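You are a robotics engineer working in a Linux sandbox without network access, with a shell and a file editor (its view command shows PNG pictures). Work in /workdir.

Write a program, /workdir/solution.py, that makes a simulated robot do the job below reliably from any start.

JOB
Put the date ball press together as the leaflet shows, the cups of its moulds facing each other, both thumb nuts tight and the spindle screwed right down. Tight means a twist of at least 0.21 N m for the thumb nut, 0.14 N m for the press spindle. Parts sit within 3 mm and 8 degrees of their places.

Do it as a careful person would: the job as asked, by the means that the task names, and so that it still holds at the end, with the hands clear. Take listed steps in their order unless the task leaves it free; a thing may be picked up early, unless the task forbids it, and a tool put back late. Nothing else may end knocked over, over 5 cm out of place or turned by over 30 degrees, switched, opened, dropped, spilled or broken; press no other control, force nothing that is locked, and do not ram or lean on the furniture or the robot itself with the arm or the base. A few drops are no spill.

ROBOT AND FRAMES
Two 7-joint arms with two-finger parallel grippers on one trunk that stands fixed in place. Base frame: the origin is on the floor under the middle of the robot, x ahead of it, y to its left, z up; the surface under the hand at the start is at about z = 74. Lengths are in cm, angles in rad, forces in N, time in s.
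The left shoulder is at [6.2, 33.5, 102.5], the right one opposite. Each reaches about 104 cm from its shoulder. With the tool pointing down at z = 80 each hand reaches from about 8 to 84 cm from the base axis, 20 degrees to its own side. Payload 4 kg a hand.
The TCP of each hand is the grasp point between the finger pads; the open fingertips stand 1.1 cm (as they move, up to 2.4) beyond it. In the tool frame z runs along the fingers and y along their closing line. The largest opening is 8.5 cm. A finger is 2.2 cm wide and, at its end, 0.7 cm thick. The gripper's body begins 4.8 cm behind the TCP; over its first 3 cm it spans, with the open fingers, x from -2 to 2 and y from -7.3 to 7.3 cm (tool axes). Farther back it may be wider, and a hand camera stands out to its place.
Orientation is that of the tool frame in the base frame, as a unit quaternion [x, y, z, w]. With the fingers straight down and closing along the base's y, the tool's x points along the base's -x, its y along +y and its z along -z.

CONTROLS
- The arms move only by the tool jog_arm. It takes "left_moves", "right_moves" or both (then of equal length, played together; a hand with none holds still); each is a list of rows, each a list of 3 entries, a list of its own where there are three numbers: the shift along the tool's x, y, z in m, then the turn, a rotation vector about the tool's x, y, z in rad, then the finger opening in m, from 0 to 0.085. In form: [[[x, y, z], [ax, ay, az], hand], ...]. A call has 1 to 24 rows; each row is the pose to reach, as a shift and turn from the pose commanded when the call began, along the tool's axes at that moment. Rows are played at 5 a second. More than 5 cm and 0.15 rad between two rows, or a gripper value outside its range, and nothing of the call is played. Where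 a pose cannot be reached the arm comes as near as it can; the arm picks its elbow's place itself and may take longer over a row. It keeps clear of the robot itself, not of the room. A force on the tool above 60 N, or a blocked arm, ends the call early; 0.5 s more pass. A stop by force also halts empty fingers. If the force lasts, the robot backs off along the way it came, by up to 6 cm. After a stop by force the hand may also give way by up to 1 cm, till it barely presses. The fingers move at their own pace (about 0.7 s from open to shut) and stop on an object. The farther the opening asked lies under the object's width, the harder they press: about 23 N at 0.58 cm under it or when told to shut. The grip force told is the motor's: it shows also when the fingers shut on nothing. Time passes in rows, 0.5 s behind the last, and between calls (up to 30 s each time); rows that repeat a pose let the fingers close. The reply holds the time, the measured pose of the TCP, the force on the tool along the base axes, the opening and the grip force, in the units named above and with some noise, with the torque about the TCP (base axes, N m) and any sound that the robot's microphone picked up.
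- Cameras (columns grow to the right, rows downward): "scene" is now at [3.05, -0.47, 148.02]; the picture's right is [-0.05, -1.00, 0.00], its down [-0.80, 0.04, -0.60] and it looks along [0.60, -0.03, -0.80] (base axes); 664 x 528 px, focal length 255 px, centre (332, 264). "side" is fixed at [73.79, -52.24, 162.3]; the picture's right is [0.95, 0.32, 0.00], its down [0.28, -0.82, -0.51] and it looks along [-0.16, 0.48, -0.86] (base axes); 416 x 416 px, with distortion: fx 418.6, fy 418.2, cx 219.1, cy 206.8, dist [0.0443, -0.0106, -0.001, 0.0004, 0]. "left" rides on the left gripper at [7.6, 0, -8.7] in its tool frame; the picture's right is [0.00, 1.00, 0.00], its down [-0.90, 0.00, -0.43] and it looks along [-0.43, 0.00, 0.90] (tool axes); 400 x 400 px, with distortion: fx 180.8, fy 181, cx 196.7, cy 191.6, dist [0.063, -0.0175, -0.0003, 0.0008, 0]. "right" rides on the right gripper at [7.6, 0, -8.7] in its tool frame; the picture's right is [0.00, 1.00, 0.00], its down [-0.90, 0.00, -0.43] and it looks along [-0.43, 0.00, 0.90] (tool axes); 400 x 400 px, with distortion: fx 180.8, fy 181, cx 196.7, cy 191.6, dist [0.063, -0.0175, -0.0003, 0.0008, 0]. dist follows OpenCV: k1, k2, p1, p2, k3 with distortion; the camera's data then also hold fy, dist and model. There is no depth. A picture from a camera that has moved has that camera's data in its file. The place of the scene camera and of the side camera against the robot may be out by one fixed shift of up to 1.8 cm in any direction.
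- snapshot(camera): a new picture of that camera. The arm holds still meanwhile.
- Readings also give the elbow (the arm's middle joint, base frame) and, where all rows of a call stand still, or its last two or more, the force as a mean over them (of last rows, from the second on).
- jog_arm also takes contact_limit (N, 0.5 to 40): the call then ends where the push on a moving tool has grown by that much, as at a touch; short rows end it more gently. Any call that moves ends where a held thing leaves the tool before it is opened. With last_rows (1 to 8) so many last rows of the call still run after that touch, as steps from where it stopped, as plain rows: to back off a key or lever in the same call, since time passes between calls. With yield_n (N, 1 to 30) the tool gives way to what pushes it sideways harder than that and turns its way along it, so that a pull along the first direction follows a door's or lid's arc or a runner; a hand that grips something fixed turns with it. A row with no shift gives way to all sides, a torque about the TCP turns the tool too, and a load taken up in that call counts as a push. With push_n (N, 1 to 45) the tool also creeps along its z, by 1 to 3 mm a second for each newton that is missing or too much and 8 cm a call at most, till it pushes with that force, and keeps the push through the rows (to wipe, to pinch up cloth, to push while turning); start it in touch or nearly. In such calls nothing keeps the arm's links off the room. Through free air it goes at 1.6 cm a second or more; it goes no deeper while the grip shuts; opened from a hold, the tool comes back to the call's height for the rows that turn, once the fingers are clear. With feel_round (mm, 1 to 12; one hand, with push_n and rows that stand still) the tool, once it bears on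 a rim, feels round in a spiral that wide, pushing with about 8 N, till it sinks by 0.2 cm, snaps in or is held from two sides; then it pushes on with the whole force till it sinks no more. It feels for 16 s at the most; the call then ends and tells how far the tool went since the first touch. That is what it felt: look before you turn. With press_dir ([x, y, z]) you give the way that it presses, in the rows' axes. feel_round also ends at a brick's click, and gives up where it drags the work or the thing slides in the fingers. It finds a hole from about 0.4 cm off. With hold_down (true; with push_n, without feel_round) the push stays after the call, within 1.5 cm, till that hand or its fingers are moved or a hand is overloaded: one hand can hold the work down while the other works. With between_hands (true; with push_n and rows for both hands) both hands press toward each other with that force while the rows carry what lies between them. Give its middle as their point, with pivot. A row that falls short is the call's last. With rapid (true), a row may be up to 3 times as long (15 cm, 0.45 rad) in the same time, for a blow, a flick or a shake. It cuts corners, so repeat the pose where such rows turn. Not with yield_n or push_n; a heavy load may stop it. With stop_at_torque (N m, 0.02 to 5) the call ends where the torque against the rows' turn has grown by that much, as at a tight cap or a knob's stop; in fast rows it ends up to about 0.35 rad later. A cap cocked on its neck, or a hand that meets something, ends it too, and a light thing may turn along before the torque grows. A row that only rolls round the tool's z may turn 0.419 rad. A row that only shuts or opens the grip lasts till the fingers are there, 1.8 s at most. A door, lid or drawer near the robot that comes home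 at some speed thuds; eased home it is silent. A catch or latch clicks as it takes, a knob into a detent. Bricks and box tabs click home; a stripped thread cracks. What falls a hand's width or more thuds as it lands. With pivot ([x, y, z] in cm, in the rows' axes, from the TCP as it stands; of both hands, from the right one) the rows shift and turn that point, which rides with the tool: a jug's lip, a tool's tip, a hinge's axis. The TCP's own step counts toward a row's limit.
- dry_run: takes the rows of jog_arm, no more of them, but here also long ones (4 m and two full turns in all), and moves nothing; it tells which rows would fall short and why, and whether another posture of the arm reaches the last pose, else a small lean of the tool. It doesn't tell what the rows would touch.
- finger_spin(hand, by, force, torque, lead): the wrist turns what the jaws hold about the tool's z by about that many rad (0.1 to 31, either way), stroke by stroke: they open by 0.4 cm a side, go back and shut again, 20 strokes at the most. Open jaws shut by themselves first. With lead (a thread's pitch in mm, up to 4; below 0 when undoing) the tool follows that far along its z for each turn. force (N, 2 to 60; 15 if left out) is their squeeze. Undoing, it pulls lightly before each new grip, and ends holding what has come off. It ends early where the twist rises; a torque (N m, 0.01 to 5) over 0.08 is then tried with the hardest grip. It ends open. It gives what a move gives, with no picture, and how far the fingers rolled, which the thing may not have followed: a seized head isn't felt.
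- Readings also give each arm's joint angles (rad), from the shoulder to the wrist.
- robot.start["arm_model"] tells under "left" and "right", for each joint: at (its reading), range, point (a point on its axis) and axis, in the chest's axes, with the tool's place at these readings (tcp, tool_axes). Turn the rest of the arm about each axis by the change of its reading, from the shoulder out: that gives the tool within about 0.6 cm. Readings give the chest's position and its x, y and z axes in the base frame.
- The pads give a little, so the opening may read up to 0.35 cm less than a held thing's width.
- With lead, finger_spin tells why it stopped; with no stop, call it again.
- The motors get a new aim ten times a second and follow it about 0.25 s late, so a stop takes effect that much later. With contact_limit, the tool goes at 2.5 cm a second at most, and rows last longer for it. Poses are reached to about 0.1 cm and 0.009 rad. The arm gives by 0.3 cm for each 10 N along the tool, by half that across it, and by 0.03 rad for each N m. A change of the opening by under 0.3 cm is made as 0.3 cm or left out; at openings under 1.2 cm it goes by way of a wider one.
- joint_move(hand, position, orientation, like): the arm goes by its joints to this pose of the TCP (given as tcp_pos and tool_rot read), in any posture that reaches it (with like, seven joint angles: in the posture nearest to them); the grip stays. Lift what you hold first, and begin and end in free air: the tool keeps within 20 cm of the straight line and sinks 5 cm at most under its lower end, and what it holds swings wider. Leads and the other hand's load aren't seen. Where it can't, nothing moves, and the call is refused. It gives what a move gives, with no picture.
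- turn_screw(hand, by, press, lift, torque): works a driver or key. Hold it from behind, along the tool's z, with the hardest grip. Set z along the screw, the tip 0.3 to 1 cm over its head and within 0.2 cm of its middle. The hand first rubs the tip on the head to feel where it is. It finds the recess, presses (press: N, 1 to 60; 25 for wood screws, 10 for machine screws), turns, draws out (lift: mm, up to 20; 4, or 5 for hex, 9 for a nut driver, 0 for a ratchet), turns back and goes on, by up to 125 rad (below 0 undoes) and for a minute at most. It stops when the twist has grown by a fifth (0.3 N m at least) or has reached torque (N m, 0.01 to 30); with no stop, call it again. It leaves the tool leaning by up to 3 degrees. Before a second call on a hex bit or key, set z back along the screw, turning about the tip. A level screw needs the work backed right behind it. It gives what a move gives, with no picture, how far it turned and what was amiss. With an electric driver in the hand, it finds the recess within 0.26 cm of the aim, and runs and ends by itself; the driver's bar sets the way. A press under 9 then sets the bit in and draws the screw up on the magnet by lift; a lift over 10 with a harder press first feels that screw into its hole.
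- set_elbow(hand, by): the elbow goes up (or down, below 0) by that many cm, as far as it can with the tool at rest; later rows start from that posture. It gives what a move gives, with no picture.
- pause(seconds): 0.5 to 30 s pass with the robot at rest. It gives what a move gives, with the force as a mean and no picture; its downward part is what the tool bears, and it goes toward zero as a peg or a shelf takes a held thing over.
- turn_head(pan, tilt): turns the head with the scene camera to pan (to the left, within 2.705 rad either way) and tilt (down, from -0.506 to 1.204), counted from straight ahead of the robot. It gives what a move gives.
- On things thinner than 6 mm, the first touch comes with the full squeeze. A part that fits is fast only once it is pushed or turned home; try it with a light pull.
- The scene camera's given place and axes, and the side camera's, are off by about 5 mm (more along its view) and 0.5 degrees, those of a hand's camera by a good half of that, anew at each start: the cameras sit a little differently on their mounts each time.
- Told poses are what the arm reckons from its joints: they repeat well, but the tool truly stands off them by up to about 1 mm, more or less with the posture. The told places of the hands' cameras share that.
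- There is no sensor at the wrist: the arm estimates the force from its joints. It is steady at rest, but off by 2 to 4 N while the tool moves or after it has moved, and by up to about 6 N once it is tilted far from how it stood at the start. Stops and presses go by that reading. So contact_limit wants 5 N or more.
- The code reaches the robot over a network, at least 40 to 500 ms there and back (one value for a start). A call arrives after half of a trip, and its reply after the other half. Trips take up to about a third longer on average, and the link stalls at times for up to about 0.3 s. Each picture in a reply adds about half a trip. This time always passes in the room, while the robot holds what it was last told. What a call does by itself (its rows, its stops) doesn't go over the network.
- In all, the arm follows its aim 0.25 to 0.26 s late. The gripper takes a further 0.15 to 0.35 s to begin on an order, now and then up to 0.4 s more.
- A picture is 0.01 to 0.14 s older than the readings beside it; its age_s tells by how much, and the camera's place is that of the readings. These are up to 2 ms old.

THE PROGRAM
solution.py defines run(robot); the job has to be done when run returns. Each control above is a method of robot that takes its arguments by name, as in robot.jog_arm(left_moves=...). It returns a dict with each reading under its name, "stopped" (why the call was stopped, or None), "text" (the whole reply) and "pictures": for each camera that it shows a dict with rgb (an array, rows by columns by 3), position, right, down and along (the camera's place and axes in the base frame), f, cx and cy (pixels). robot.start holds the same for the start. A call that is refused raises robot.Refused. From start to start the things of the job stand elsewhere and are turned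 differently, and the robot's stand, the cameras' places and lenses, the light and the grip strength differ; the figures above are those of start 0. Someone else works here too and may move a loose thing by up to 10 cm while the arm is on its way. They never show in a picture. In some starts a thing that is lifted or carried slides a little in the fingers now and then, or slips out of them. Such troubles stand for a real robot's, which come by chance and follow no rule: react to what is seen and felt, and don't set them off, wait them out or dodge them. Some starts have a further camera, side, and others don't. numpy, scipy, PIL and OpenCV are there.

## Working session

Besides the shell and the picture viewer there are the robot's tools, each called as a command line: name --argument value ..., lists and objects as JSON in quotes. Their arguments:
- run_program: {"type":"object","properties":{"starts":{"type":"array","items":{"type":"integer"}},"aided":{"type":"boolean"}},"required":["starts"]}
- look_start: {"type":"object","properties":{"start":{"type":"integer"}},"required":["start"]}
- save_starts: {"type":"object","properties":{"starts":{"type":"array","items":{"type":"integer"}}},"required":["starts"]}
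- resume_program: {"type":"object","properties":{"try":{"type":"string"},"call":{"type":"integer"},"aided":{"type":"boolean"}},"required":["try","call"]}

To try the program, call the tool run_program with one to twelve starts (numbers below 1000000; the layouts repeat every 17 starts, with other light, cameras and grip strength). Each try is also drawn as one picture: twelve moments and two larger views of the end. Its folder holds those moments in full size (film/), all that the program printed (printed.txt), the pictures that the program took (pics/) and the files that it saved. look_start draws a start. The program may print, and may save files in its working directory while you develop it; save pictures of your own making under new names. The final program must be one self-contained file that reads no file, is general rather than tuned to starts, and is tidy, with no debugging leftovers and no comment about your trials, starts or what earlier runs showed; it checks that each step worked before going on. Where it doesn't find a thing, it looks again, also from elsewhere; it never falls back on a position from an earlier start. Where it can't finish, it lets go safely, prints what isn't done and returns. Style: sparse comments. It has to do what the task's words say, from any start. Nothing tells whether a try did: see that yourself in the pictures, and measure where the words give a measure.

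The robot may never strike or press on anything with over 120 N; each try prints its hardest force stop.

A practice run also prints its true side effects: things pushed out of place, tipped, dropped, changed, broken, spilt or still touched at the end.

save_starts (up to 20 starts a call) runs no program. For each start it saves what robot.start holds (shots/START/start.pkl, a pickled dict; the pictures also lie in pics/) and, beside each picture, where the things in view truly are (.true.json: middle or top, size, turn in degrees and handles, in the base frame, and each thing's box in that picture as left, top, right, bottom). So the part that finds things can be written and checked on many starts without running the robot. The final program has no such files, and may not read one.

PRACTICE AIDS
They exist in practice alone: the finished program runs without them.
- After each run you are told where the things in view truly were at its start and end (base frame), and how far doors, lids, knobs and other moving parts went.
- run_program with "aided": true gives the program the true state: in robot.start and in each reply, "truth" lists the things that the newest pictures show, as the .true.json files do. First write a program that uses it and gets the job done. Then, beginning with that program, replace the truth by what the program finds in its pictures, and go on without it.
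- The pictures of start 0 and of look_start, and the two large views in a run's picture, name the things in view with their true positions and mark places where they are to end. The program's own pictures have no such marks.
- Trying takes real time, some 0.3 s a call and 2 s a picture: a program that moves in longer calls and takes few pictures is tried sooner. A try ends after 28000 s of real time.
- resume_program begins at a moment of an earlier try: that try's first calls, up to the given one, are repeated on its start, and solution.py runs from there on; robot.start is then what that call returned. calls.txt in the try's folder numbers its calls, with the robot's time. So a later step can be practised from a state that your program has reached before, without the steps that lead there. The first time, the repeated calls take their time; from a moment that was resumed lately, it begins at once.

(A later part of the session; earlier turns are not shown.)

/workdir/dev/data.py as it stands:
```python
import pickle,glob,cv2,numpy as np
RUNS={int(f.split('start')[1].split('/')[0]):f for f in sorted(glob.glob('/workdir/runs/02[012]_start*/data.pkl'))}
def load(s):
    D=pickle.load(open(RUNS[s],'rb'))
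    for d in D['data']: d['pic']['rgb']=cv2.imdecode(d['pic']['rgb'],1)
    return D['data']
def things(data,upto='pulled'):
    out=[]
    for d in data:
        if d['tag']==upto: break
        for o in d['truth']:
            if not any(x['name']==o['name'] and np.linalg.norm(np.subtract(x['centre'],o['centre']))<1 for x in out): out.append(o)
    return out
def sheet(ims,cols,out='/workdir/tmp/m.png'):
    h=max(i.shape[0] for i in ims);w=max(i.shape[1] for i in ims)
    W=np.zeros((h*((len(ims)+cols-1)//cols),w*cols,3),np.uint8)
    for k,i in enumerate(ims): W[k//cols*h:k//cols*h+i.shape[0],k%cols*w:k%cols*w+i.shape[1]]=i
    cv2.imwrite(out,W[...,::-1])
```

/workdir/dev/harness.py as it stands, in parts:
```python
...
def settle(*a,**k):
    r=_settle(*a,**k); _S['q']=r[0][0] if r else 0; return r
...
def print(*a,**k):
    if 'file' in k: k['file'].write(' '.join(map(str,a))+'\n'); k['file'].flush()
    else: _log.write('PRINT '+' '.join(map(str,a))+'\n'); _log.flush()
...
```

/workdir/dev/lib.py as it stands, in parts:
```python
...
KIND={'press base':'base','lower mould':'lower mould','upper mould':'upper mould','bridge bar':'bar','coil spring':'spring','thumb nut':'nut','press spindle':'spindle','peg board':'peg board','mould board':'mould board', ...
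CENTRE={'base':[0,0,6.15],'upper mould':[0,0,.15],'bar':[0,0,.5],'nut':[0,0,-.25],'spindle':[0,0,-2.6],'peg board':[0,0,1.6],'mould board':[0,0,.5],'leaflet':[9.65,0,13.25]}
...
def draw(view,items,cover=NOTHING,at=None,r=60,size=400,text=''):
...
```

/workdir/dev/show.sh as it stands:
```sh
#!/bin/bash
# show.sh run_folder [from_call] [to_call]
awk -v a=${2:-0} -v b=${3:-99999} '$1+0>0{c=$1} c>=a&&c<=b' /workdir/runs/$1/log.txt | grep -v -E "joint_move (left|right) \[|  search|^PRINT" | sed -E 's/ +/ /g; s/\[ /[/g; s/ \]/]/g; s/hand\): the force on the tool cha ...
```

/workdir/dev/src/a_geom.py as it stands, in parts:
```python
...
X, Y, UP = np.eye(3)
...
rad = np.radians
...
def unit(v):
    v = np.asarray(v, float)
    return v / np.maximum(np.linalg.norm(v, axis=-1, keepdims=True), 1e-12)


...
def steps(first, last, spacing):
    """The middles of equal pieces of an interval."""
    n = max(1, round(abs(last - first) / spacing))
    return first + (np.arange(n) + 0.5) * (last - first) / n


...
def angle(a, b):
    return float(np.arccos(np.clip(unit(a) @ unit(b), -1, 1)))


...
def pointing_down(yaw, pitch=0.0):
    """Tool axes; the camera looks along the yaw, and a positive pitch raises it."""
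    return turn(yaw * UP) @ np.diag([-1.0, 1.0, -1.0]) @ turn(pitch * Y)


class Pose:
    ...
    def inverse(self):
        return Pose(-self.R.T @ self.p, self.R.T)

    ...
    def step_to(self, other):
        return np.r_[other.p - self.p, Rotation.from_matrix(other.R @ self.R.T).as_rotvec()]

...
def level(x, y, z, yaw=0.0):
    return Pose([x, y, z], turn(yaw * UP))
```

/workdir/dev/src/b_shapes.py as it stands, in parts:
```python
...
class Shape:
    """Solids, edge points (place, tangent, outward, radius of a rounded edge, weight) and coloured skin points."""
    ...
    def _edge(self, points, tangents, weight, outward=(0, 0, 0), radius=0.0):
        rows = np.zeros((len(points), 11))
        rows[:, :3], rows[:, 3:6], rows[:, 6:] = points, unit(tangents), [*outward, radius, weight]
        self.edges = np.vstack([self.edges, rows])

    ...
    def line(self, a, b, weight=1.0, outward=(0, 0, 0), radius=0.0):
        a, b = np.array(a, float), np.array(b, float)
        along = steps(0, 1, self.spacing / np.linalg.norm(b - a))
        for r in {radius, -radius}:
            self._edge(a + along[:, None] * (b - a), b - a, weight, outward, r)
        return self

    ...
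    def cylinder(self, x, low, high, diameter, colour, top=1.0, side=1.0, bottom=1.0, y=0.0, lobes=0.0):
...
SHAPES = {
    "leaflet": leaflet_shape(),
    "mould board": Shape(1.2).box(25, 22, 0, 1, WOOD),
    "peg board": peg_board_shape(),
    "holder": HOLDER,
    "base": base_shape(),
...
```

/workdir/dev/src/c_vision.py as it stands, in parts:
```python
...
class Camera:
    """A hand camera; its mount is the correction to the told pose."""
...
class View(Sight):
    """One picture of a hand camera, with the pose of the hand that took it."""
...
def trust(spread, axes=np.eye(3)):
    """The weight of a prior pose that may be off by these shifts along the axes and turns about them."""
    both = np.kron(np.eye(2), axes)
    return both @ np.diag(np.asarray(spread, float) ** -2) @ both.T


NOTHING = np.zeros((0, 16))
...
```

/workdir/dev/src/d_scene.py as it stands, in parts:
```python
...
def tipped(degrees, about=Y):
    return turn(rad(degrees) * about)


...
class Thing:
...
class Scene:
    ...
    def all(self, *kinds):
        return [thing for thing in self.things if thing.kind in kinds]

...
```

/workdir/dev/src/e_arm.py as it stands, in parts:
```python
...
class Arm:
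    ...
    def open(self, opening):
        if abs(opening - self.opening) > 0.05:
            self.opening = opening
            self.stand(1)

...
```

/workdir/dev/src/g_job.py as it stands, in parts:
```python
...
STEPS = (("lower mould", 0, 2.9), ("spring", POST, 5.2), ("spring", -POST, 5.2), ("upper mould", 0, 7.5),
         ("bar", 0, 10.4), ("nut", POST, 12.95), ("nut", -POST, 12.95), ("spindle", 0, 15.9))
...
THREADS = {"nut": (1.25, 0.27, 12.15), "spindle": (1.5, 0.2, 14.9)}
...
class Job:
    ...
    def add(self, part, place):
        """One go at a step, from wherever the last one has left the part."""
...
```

```bash
cd /workdir; dev/show.sh 023_start34 125 | grep -v -E " hold q|mount$|way_in| grasp | again " | cut -c1-150 | head -120
```

```text
 125 316.3 push_home base [47.56 -2.39 80.14] err [-0.04 0.01 0.04] t0/0 dyaw 0.5 off [-0.03 -0.04 11.27]
 128 331.8 jog_arm left [47.78 -2.47 78.54] F [0.0, -0.2, 0.0] gap 5.0 [] touch
 128 331.8 pushed True [-0.01 -0.04 0.08]
 137 347.1 height 0.08 q0.95 lower mould [47.55 -2.43 76.96] err [-0.05 -0.03 0.06] t1/0 dyaw 0.2
 137 347.1 ADD spring [7.8 0. 5.2] cpu 34 real 270
 144 363.0 examine right spring [57.8 -24.35 76.2] err [0. -0.05 0.] t0/0
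 154 386.8 took gap 1.84 force 40.7 [0.01 0. 1.85] pitch 0.3
 166 408.1 push_home base [47.58 -2.42 80.16] err [-0.02 -0.02 0.06] t0/0 dyaw 0.5 off [-0.04 -0.05 8.23]
 167 410.2 jog_arm right [40.46 -0.24 89.41] F [-0.3, 0.7, 2.0] gap 1.84 [] touch
 168 417.6 jog_arm right feel [40.68 -0.62 87.23] F [-0.2, 0.1, -0.8] gap 1.84 ['the right tool went since the first touch: [0.2, -0.41, -2.18]'] ht h
 169 419.5 jog_arm right [40.74 -0.56 87.11] F [-0.5, 0.1, -0.3] gap 1.84 [] touch
 170 431.3 jog_arm right feel [40.68 -0.57 80.81] F [-1.0, 1.5, 0.9] gap 1.84 ['the right tool went since the first touch: [-0.05, -0.07, -5.98]'] ht 
 170 431.3 pushed True [0.24 -0.37 -0.85]
 179 446.8 height 0.04 q0.67 spring [40.2 0.16 79.26] err [-0. -0.14 0.06] t0/0
 179 446.8 ADD spring [-7.8 0. 5.2] cpu 37 real 360
 183 455.1 examine right spring [71.7 -38.45 76.2] err [0. -0.15 0.] t0/0
 192 475.8 took gap 1.76 force 40.6 [0.01 -0. 1.97] pitch 0.1
 202 495.1 push_home base [47.57 -2.46 80.17] err [-0.03 -0.06 0.07] t0/0 dyaw 0.5 off [-0.03 -0.01 9.09]
 203 498.8 jog_arm right [55.5 -5.33 88.59] F [-3.8, 1.3, 0.2] gap 1.76 [] touch
 204 502.6 jog_arm right feel [54.74 -5.35 87.68] F [-4.2, -0.6, 0.7] gap 1.76 ['the right tool went since the first touch: [-0.75, -0.05, -0.95]'] ht
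 205 504.3 jog_arm right [54.69 -5.27 87.6] F [-4.9, -0.2, 0.6] gap 1.76 [] touch
 206 512.5 jog_arm right feel [54.2 -4.97 80.92] F [-3.1, 1.0, 0.7] gap 1.76 ['the right tool went since the first touch: [-0.49, 0.31, -6.68]'] ht ha
 206 512.5 pushed True [-1.47 0.35 -0.47]
 217 533.9 height -0.56 q0.22 spring [54.84 -5.12 78.66] err [1.94 -0.32 -0.84] t0/43
 217 533.9 ADD upper mould [0. 0. 7.5] cpu 41 real 442
 222 545.1 examine left upper mould [65.98 25.35 76.26] err [-0.02 -0.05 0.06] t0/0 dyaw 0.4
 230 565.3 took gap 5.0 force 40.1 [0.03 0. 1.62] pitch 0.2
 242 587.6 push_home base [47.56 -2.42 80.18] err [-0.04 -0.02 0.08] t0/0 dyaw 0.4 off [0.03 0.06 6.66]
 244 596.7 jog_arm left [47.56 -2.41 83.6] F [0.8, 0.0, -0.8] gap 5.0 [] touch
 244 596.7 pushed True [0.04 0. 0.43]
 251 608.4 height 0.29 q0.87 upper mould [47.54 -2.48 81.95] err [0.04 -0.08 -0.05] t2/2 dyaw -0.1
 251 608.4 ADD bar [0. 0. 10.4] cpu 43 real 505
 255 616.7 examine left bar [74.19 31.32 76.12] err [-0.01 -0.08 0.02] t0/0 dyaw -0.2
 262 633.7 took gap 2.99 force 40.7 [-0.06 0. 2.05] pitch 0.3
 274 656.5 push_home base [47.54 -2.46 80.2] err [-0.06 -0.06 0.1] t0/0 dyaw 0.3 off [-0.07 0. 3.31]
 275 659.3 jog_arm left [47.52 -2.43 88.33] F [2.5, -1.2, -0.6] gap 2.99 [] touch
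 276 670.4 jog_arm left feel [47.57 -2.3 86.5] F [0.8, -2.0, -1.7] gap 2.99 ['the left tool went since the first touch: [0.02, 0.12, -0.14]'] ft hand)
 276 670.4 pushed True [0.05 0.17 0.03]
 283 682.4 height 0.09 q0.63 bar [47.46 -2.36 85.04] err [-0.04 -0.06 0.14] t0/0 dyaw -0.1
 283 682.4 ADD nut [7.8 0. 12.95] cpu 45 real 587
 288 694.9 examine right nut [67.32 -34.92 75.74] err [0.02 -0.02 0.04] t0/0
 295 711.7 took gap 2.59 force 40.8 [-0.04 0. 1.85] pitch 0.2
 305 730.3 push_home base [47.62 -2.4 80.14] err [0.02 -0. 0.04] t0/0 dyaw 0.6 off [-0. -0.02 1.21]
 306 733.1 jog_arm right [40.14 0.24 88.79] F [1.8, 0.5, -0.6] gap 2.59 [] touch
 307 750.7 jog_arm right feel [39.95 0. 88.67] F [-3.9, 2.7, 6.7] gap 2.56 ['the right tool went since the first touch: [-0.18, -0.25, -0.11]'] 
 307 750.7 pushed False [-0.07 -0.33 -0.29]
 308 752.5 TROUBLE the nut did not go on (q0.78)
 308 752.5 ADD nut [7.8 0. 12.95] cpu 48 real 676
 309 754.5 jog_arm right [38.72 -16.22 94.78] F [1.3, 0.7, -0.8] gap 0.0 [] stopped in row 6 (right hand): the held thing left the tool
 309 754.5 TROUBLE the nut slipped out of the fingers (q0.78)
 309 754.5 ADD nut [7.8 0. 12.95] cpu 48 real 681
 318 770.4 examine None nut [52.25 -19.97 75.4] err [8.25 -2.57 -11.3] t90/0
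 328 802.5 examine right nut [69.65 -28.88 75.74] err [0.05 -0.08 0.04] t0/0
 341 846.7 took gap 2.59 force 41.0 [-0.01 0. 1.81] pitch 0.2
 353 880.7 TROUBLE the press is no longer where it was (q0.00)
 353 880.7 ADD nut [7.8 0. 12.95] cpu 69 real 828
 362 899.0 examine None base [47.62 -2.4 80.14] err [-3.18 18.9 0.04] t0/0 dyaw 9.6
 376 953.1 examine left base [50.72 -21.3 80.16] err [-0.08 0. 0.06] t0/0 dyaw -0.6
 387 975.2 push_home base [50.85 -21.37 80.16] err [0.05 -0.07 0.06] t0/0 dyaw -0.1 off [0.06 0.09 1.42]
 388 976.9 jog_arm right [44.03 -17.36 90.19] F [0.8, 2.2, -0.8] gap 2.59 [] touch
 389 994.4 jog_arm right feel [44.05 -17.78 90.12] F [4.9, 1.0, 5.7] gap 2.59 ['the right tool went since the first touch: [0.05, -0.38, -0.05]'] 
 389 994.4 pushed False [0.03 -0.46 1.35]
 390 996.0 TROUBLE the nut did not go on (q0.58)
 390 996.0 set_down
 394 1007.6 jog_arm right [38.03 -34.06 76.75] F [1.1, 0.3, 0.4] gap 2.59 [] touch
 396 1011.2 ADD nut [7.8 0. 12.95] cpu 74 real 1023
 401 1018.2 examine right nut [38.08 -34.19 74.75] err [0.08 -0.09 0.05] t0/0
 408 1035.5 took gap 2.59 force 40.6 [0.11 0. 1.85] pitch 0.4
 420 1055.9 push_home base [50.91 -21.36 80.14] err [0.11 -0.06 0.04] t0/0 dyaw -0.0 off [0.04 0.01 1.14]
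 421 1057.5 jog_arm right [43.79 -17.46 90.26] F [-0.7, 0.6, 0.4] gap 2.59 [] touch
 422 1075.0 jog_arm right feel [44.11 -17.32 90.2] F [-1.8, 3.7, 7.7] gap 2.59 ['the right tool went since the first touch: [0.31, 0.16, -0.06]'] 
 422 1075.0 pushed False [0.31 0.16 1.02]
 423 1076.5 TROUBLE the nut did not go on (q0.68)
 423 1076.5 ADD nut [7.8 0. 12.95] cpu 76 real 1117
 428 1087.6 examine left base [50.75 -21.27 80.15] err [-0.05 0.03 0.05] t0/0 dyaw -0.5
 439 1109.4 push_home base [50.87 -21.36 80.16] err [0.07 -0.06 0.06] t0/0 dyaw -0.0 off [-0.01 -0.02 1.21]
 440 1111.0 jog_arm right [43.94 -17.35 90.17] F [-0.4, -0.2, -0.2] gap 2.59 [] touch
 441 1128.6 jog_arm right feel [43.99 -17.71 90.14] F [3.2, 0.2, 6.8] gap 2.59 ['the right tool went since the first touch: [0.0, -0.38, -0.04]'] 
 441 1128.6 pushed False [-0.02 -0.39 1.17]
 442 1130.2 TROUBLE the nut did not go on (q0.56)
 442 1130.2 set_down
 446 1141.8 jog_arm right [37.98 -34.06 76.8] F [0.5, 0.1, -0.4] gap 2.59 [] touch
 448 1145.5 ADD nut [7.8 0. 12.95] cpu 78 real 1229
 453 1152.4 examine right nut [38.04 -34.05 74.74] err [0.04 -0.05 0.04] t0/0
 460 1169.9 took gap 2.74 force 40.9 [0.07 0. 1.84] pitch 0.0
 472 1190.3 push_home base [50.92 -21.36 80.14] err [0.12 -0.06 0.04] t0/0 dyaw -0.2 off [-0.05 -0.05 1.14]
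 473 1191.8 jog_arm right [43.9 -17.51 90.12] F [0.0, 0.1, 0.0] gap 2.59 [] touch
 474 1209.4 jog_arm right feel [43.97 -17.85 90.05] F [3.6, 3.2, 5.4] gap 2.59 ['the right tool went since the first touch: [0.06, -0.32, -0.07]'] 
 474 1209.4 pushed False [-0. -0.41 1.07]
 475 1211.0 TROUBLE the nut did not go on (q0.59)
 475 1211.0 ADD nut [7.8 0. 12.95] cpu 81 real 1330
 480 1222.1 examine left base [50.78 -21.29 80.15] err [-0.02 0.01 0.05] t0/0 dyaw -0.5
 489 1241.0 push_home base [50.88 -21.35 80.16] err [0.08 -0.05 0.06] t0/0 dyaw 0.0 off [0.01 -0. 1.16]
 490 1242.7 jog_arm right [44.03 -17.17 90.08] F [-0.2, 1.2, 0.6] gap 2.59 [] touch
 491 1260.4 jog_arm right feel [43.99 -17.55 90.03] F [4.5, 0.8, 5.4] gap 2.59 ['the right tool went since the first touch: [-0.06, -0.42, -0.02]'] 
 491 1260.4 pushed False [-0.01 -0.31 0.82]
 492 1261.9 TROUBLE the nut did not go on (q0.56)
 492 1261.9 set_down
 498 1278.2 ADD nut [7.8 0. 12.95] cpu 83 real 1435
 503 1285.4 examine right nut [43.87 -33.96 74.74] err [-0.03 -0.06 0.04] t0/0
 510 1302.6 took gap 2.59 force 41.2 [0.02 0. 1.86] pitch 0.4
 521 1321.5 push_home base [50.91 -21.36 80.14] err [0.11 -0.06 0.04] t0/0 dyaw -0.0 off [0.02 0.04 1.18]
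 522 1323.1 jog_arm right [43.79 -17.42 90.15] F [1.1, 0.8, 0.0] gap 2.59 [] touch
 523 1340.5 jog_arm right feel [44.01 -17.2 90.12] F [-0.3, 4.4, 5.0] gap 2.59 ['the right tool went since the first touch: [0.22, 0.2, -0.04]'] 
 523 1340.5 pushed False [0.25 0.27 0.92]
 524 1342.1 TROUBLE the nut did not go on (q0.68)
 524 1342.1 set_down
 528 1354.0 jog_arm right [44.01 -34.07 76.84] F [0.0, 0.7, 0.5] gap 2.59 [] touch
 532 1362.7 END done 5 cpu 87 real 1541
```

```bash
cd /workdir/dev; cat >> lib.py <<'E'
import pickle
def recorded(run):
    out=[]; f=open('/workdir/runs/%s/views.pkl'%run,'rb')
    while True:
        try: d=pickle.load(f)
        except Exception: break
        d['run']=run; out.append(d)
    return out
def view_of(d):
    p=dict(d['pic']); p['rgb']=cv2.imdecode(p['rgb'],1); c=Camera(); c.mount=Pose(*d['mount']); return View(p,c,Pose(*d['tool']),d['gap'])
def scene_of(d):
    sc=Scene(); sc.things=[Thing(k,Pose(p,R)) for k,p,R,u in d['things']]
    for t,x in zip(sc.things,d['things']): t.upset=x[3]
    if sc.all('base'):
        P=sc.all('base')[0]
        for kind,x,z in STEPS[:d['done']]: P.shape=Shape().add(P.shape,Pose()).add(SHAPES[kind],level(x,0,THREADS[kind][2] if kind in THREADS else z))
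    return sc
def nearest(d,kind,p):
    T=[o for o in d['truth'] if KIND[o['name']]==kind]
    return min(T,key=lambda o:np.linalg.norm(np.subtract(o['centre'],p))) if T else None
E
cat > t10.py <<'E'
from lib import *
ims=[]
for run in ('023_start34','023_start37','023_start50'):
    for d in recorded(run):
        if d['load'] and d['load'][0]==sys.argv[1]:
            v=view_of(d); o=nearest(d,sys.argv[1],v.tool.p); h=v.tool.inverse(o['centre'])
            im=draw(v,[],at=o['centre'],r=30,size=200,text='%s %d %.2f %.2f'%(run[-2:],d['call'],h[0],h[2])); cv2.circle(im,(100,100),2,(255,0,0),-1); ims.append(im)
sheet(ims[:32],8); print(len(ims))
E
python3 t10.py spring
```

```text
25
```

View /workdir/tmp/m.png

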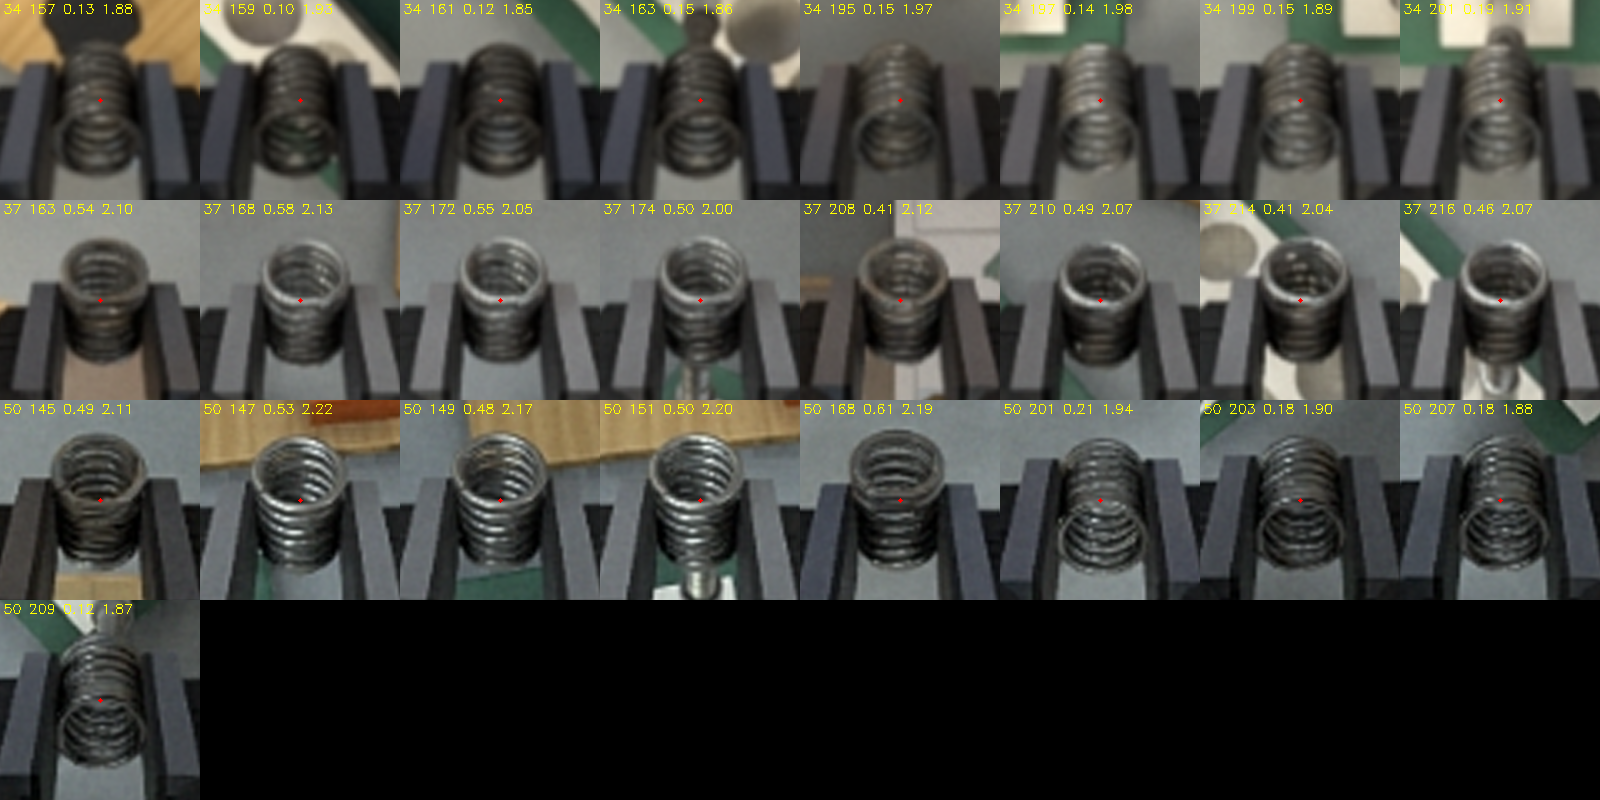

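```bash
cd /workdir/dev; cat > t11.py <<'E'
from lib import *
def held_spring(D=1.6,w=.11,h=1.09):
    s=Shape(0.3).cylinder(0,-h+.1,h-.1,1.45,GREY,top=0,side=0,bottom=0)
    s.line([0,0,-h],[0,0,h],0.5,radius=D/2+w)
    t=steps(0,2*np.pi,.25)
    for z in(-h,h):
        P=np.c_[D/2*np.cos(t),D/2*np.sin(t),np.full(len(t),z)]
        for r in(-w,w): s._edge(P,np.roll(P,-1,0)-np.roll(P,1,0),1.0,radius=r)
    return s
kind=sys.argv[1]; ims=[]; rng=np.random.default_rng(0); R=[]
shape=held_spring() if kind=='spring' else SHAPES[kind]
for run in sys.argv[2:]:
    for d in recorded(run):
        if d['load'] and d['load'][0]==kind:
            v=view_of(d); o=nearest(d,kind,v.tool.p); c=v.tool.inverse(o['centre'])
            pitch=np.degrees(angle(d['load'][2][:,2],-UP))
            if kind=='spring': pitch=70 if c[0]>.3 else 0
            elif pitch>20: pitch=31
            else: pitch=0
            R0=pointing_down(0,rad(pitch)).T; true=Pose(c-R0@CENTRE.get(kind,[0,0,0]),R0); out=''
            eye=v.tool.inverse(v.eye.p); ray=unit((true.p-eye)*[1,0,1]); across=np.cross(Y,ray)
            for off,dp in((0,0),(.3,6),(-.3,-6)):
                h=Pose(true.p+off*across,tipped(dp)@true.R)
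                guesses=[v.tool@Pose(h.p,tipped(p)@h.R) for p in(-20,-10,0,10,20)]
                axes=v.tool.R@np.c_[across,Y,ray]
                shifts=steps(-.7,.7,.07)[:,None]*axes[:,0]
                q,P=settle(shape,guesses,shifts,[v],NOTHING,trust([.5,.05,.002,.002,.1,.002],axes))[0]
                H=v.tool.inverse@P; e=(H.p-true.p)@across; dp=np.degrees(true.step_to(H)[4]); out+=' | q%.2f %+.2f y%+.2f %+3.0f'%(q,e,H.p[1]-true.p[1],dp); R.append((e,dp))
            print(run[-2:],d['call'],pitch,out)
            ims.append(draw(v,[(shape,P)],at=o['centre'],r=30,size=200))
print(np.mean(R,0),np.std(R,0)); sheet(ims[:32],8)
E
python3 t11.py spring 023_start34 023_start37 023_start50; cp ../tmp/m.png ../tmp/m1.png;  python3 t11.py nut 023_start34 023_start37 | tail -22
```

```text
34 157 0  | q0.58 -0.09 y-0.02  +1 | q0.60 -0.09 y-0.02  +9 | q0.62 -0.46 y-0.05 -33
34 159 0  | q0.60 -0.06 y-0.05 +13 | q0.63 -0.06 y-0.03 +14 | q0.63 -0.06 y-0.03 +13
34 161 0  | q0.55 -0.05 y-0.01 +12 | q0.54 -0.05 y-0.01 +11 | q0.54 -0.05 y-0.02 +10
34 163 0  | q0.62 -0.10 y-0.02  +6 | q0.62 -0.09 y+0.01 +10 | q0.62 -0.09 y+0.02 +12
34 195 0  | q0.51 -0.11 y+0.02  +7 | q0.53 -0.08 y+0.03  +9 | q0.50 -0.08 y+0.01  +8
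34 197 0  | q0.47 -0.10 y+0.02  -4 | q0.42 -0.07 y-0.00  -2 | q0.45 -0.12 y+0.02  -6
34 199 0  | q0.44 -0.06 y+0.03  -3 | q0.43 -0.06 y+0.03  -3 | q0.44 +0.04 y-0.04 -14
34 201 0  | q0.41 -0.02 y+0.02 +13 | q0.40 -0.03 y+0.01 +13 | q0.39 -0.02 y+0.02 +14
37 163 70  | q0.64 -0.16 y+0.04  -6 | q0.64 -0.15 y+0.04  -5 | q0.61 -0.13 y+0.04  -4
37 168 70  | q0.53 -0.22 y+0.08  -6 | q0.58 -0.29 y-0.04 +10 | q0.56 -0.24 y-0.03  +1
37 172 70  | q0.59 -0.22 y+0.05  -8 | q0.59 -0.19 y+0.05  -7 | q0.59 -0.19 y+0.04  -7
37 174 70  | q0.60 -0.00 y+0.06  +1 | q0.53 +0.20 y+0.01 +21 | q0.60 +0.01 y+0.06  +2
37 208 70  | q0.61 -0.13 y+0.04  -3 | q0.65 -0.01 y+0.05  +4 | q0.64 -0.02 y+0.06  +3
37 210 70  | q0.63 -0.21 y+0.03  +9 | q0.64 -0.20 y+0.03  +9 | q0.64 -0.27 y+0.02  -7
37 214 70  | q0.69 +0.01 y+0.06  +2 | q0.65 -0.18 y+0.06  -7 | q0.59 -0.10 y+0.01 +11
37 216 70  | q0.65 -0.06 y+0.05  +1 | q0.63 -0.23 y+0.05  -6 | q0.64 -0.24 y+0.06  -7
50 145 70  | q0.67 -0.04 y-0.03  +8 | q0.68 -0.01 y-0.04  +5 | q0.68 -0.01 y-0.04  +5
50 147 70  | q0.68 -0.13 y-0.04  +4 | q0.69 -0.13 y-0.04  +3 | q0.70 -0.14 y-0.04  +2
50 149 70  | q0.68 -0.14 y+0.01  +5 | q0.68 -0.13 y+0.00  +6 | q0.69 -0.14 y-0.00  +5
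50 151 70  | q0.65 -0.10 y-0.07  +2 | q0.66 -0.08 y-0.07  +1 | q0.65 -0.11 y-0.07  +3
50 168 70  | q0.71 -0.03 y-0.05  -6 | q0.69 -0.03 y-0.04  -5 | q0.70 -0.03 y-0.04  -5
50 201 0  | q0.70 -0.04 y+0.03  +2 | q0.66 +0.03 y+0.03  -6 | q0.66 +0.03 y+0.03  -6
50 203 0  | q0.59 +0.09 y-0.01 +14 | q0.62 +0.02 y+0.00  +3 | q0.61 +0.03 y-0.01  +3
50 207 0  | q0.59 +0.09 y+0.06  +6 | q0.61 +0.06 y+0.06  +4 | q0.60 +0.07 y+0.06  +4
50 209 0  | q0.52 +0.11 y-0.02 +10 | q0.53 +0.11 y-0.01  +4 | q0.62 -0.16 y+0.02 -26
[-0.08  2.13] [0.1  8.74]
34 436 0  | q0.84 -0.13 y+0.01  +3 | q0.84 -0.13 y+0.01  +3 | q0.84 -0.13 y+0.01  +3
34 463 0  | q0.78 -0.09 y-0.02  +3 | q0.77 -0.09 y-0.02  +2 | q0.78 -0.09 y-0.02  +2
34 465 0  | q0.83 -0.09 y-0.03  +2 | q0.82 -0.08 y-0.03  +2 | q0.82 -0.09 y-0.03  +2
34 467 0  | q0.81 -0.09 y-0.01  +1 | q0.80 -0.09 y-0.01  +1 | q0.81 -0.09 y-0.01  +1
34 469 0  | q0.88 -0.05 y-0.03  +2 | q0.88 -0.04 y-0.03  +2 | q0.88 -0.04 y-0.03  +2
34 482 0  | q0.77 -0.10 y-0.04  +2 | q0.77 -0.11 y-0.04  +2 | q0.77 -0.10 y-0.04  +2
34 484 0  | q0.72 -0.09 y-0.01  +1 | q0.72 -0.09 y-0.01  +1 | q0.72 -0.09 y-0.01  +2
34 486 0  | q0.75 -0.09 y-0.01  +2 | q0.76 -0.09 y-0.01  +1 | q0.76 -0.09 y-0.01  +1
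34 488 0  | q0.81 -0.09 y-0.04  +1 | q0.81 -0.09 y-0.04  +1 | q0.81 -0.09 y-0.04  +1
34 513 0  | q0.71 -0.11 y-0.05  +5 | q0.72 -0.11 y-0.04  +5 | q0.72 -0.11 y-0.04  +4
34 515 0  | q0.78 -0.11 y-0.04  +4 | q0.78 -0.11 y-0.03  +3 | q0.80 -0.11 y-0.03  +3
34 517 0  | q0.82 -0.12 y-0.02  +3 | q0.82 -0.12 y-0.02  +3 | q0.82 -0.12 y-0.02  +3
34 519 0  | q0.78 -0.02 y-0.03  +4 | q0.78 -0.03 y-0.03  +3 | q0.78 -0.02 y-0.03  +4
37 330 0  | q0.75 +0.00 y+0.03  +5 | q0.75 +0.01 y+0.02  +2 | q0.74 +0.01 y+0.02  +2
37 332 0  | q0.81 -0.01 y-0.01  +4 | q0.81 -0.01 y-0.01  +2 | q0.81 -0.01 y-0.01  +3
37 334 0  | q0.81 -0.07 y-0.02  +4 | q0.84 -0.07 y-0.02  +4 | q0.81 -0.07 y-0.02  +4
37 336 0  | q0.85 -0.09 y+0.01  +4 | q0.85 -0.09 y+0.01  +4 | q0.85 -0.09 y+0.01  +4
37 381 31  | q0.69 -0.04 y+0.13  +3 | q0.68 -0.01 y+0.13  +8 | q0.68 -0.02 y+0.13  +7
37 383 31  | q0.75 -0.06 y+0.07  +0 | q0.75 -0.11 y+0.07 -11 | q0.76 -0.11 y+0.05  -8
37 387 31  | q0.76 -0.07 y+0.05  +1 | q0.75 -0.08 y+0.05  -0 | q0.75 -0.07 y+0.05  +2
37 389 31  | q0.82 -0.12 y+0.04  +1 | q0.82 -0.19 y+0.05 -11 | q0.82 -0.20 y+0.05 -12
[-0.08  2.2 ] [0.04 2.71]
```

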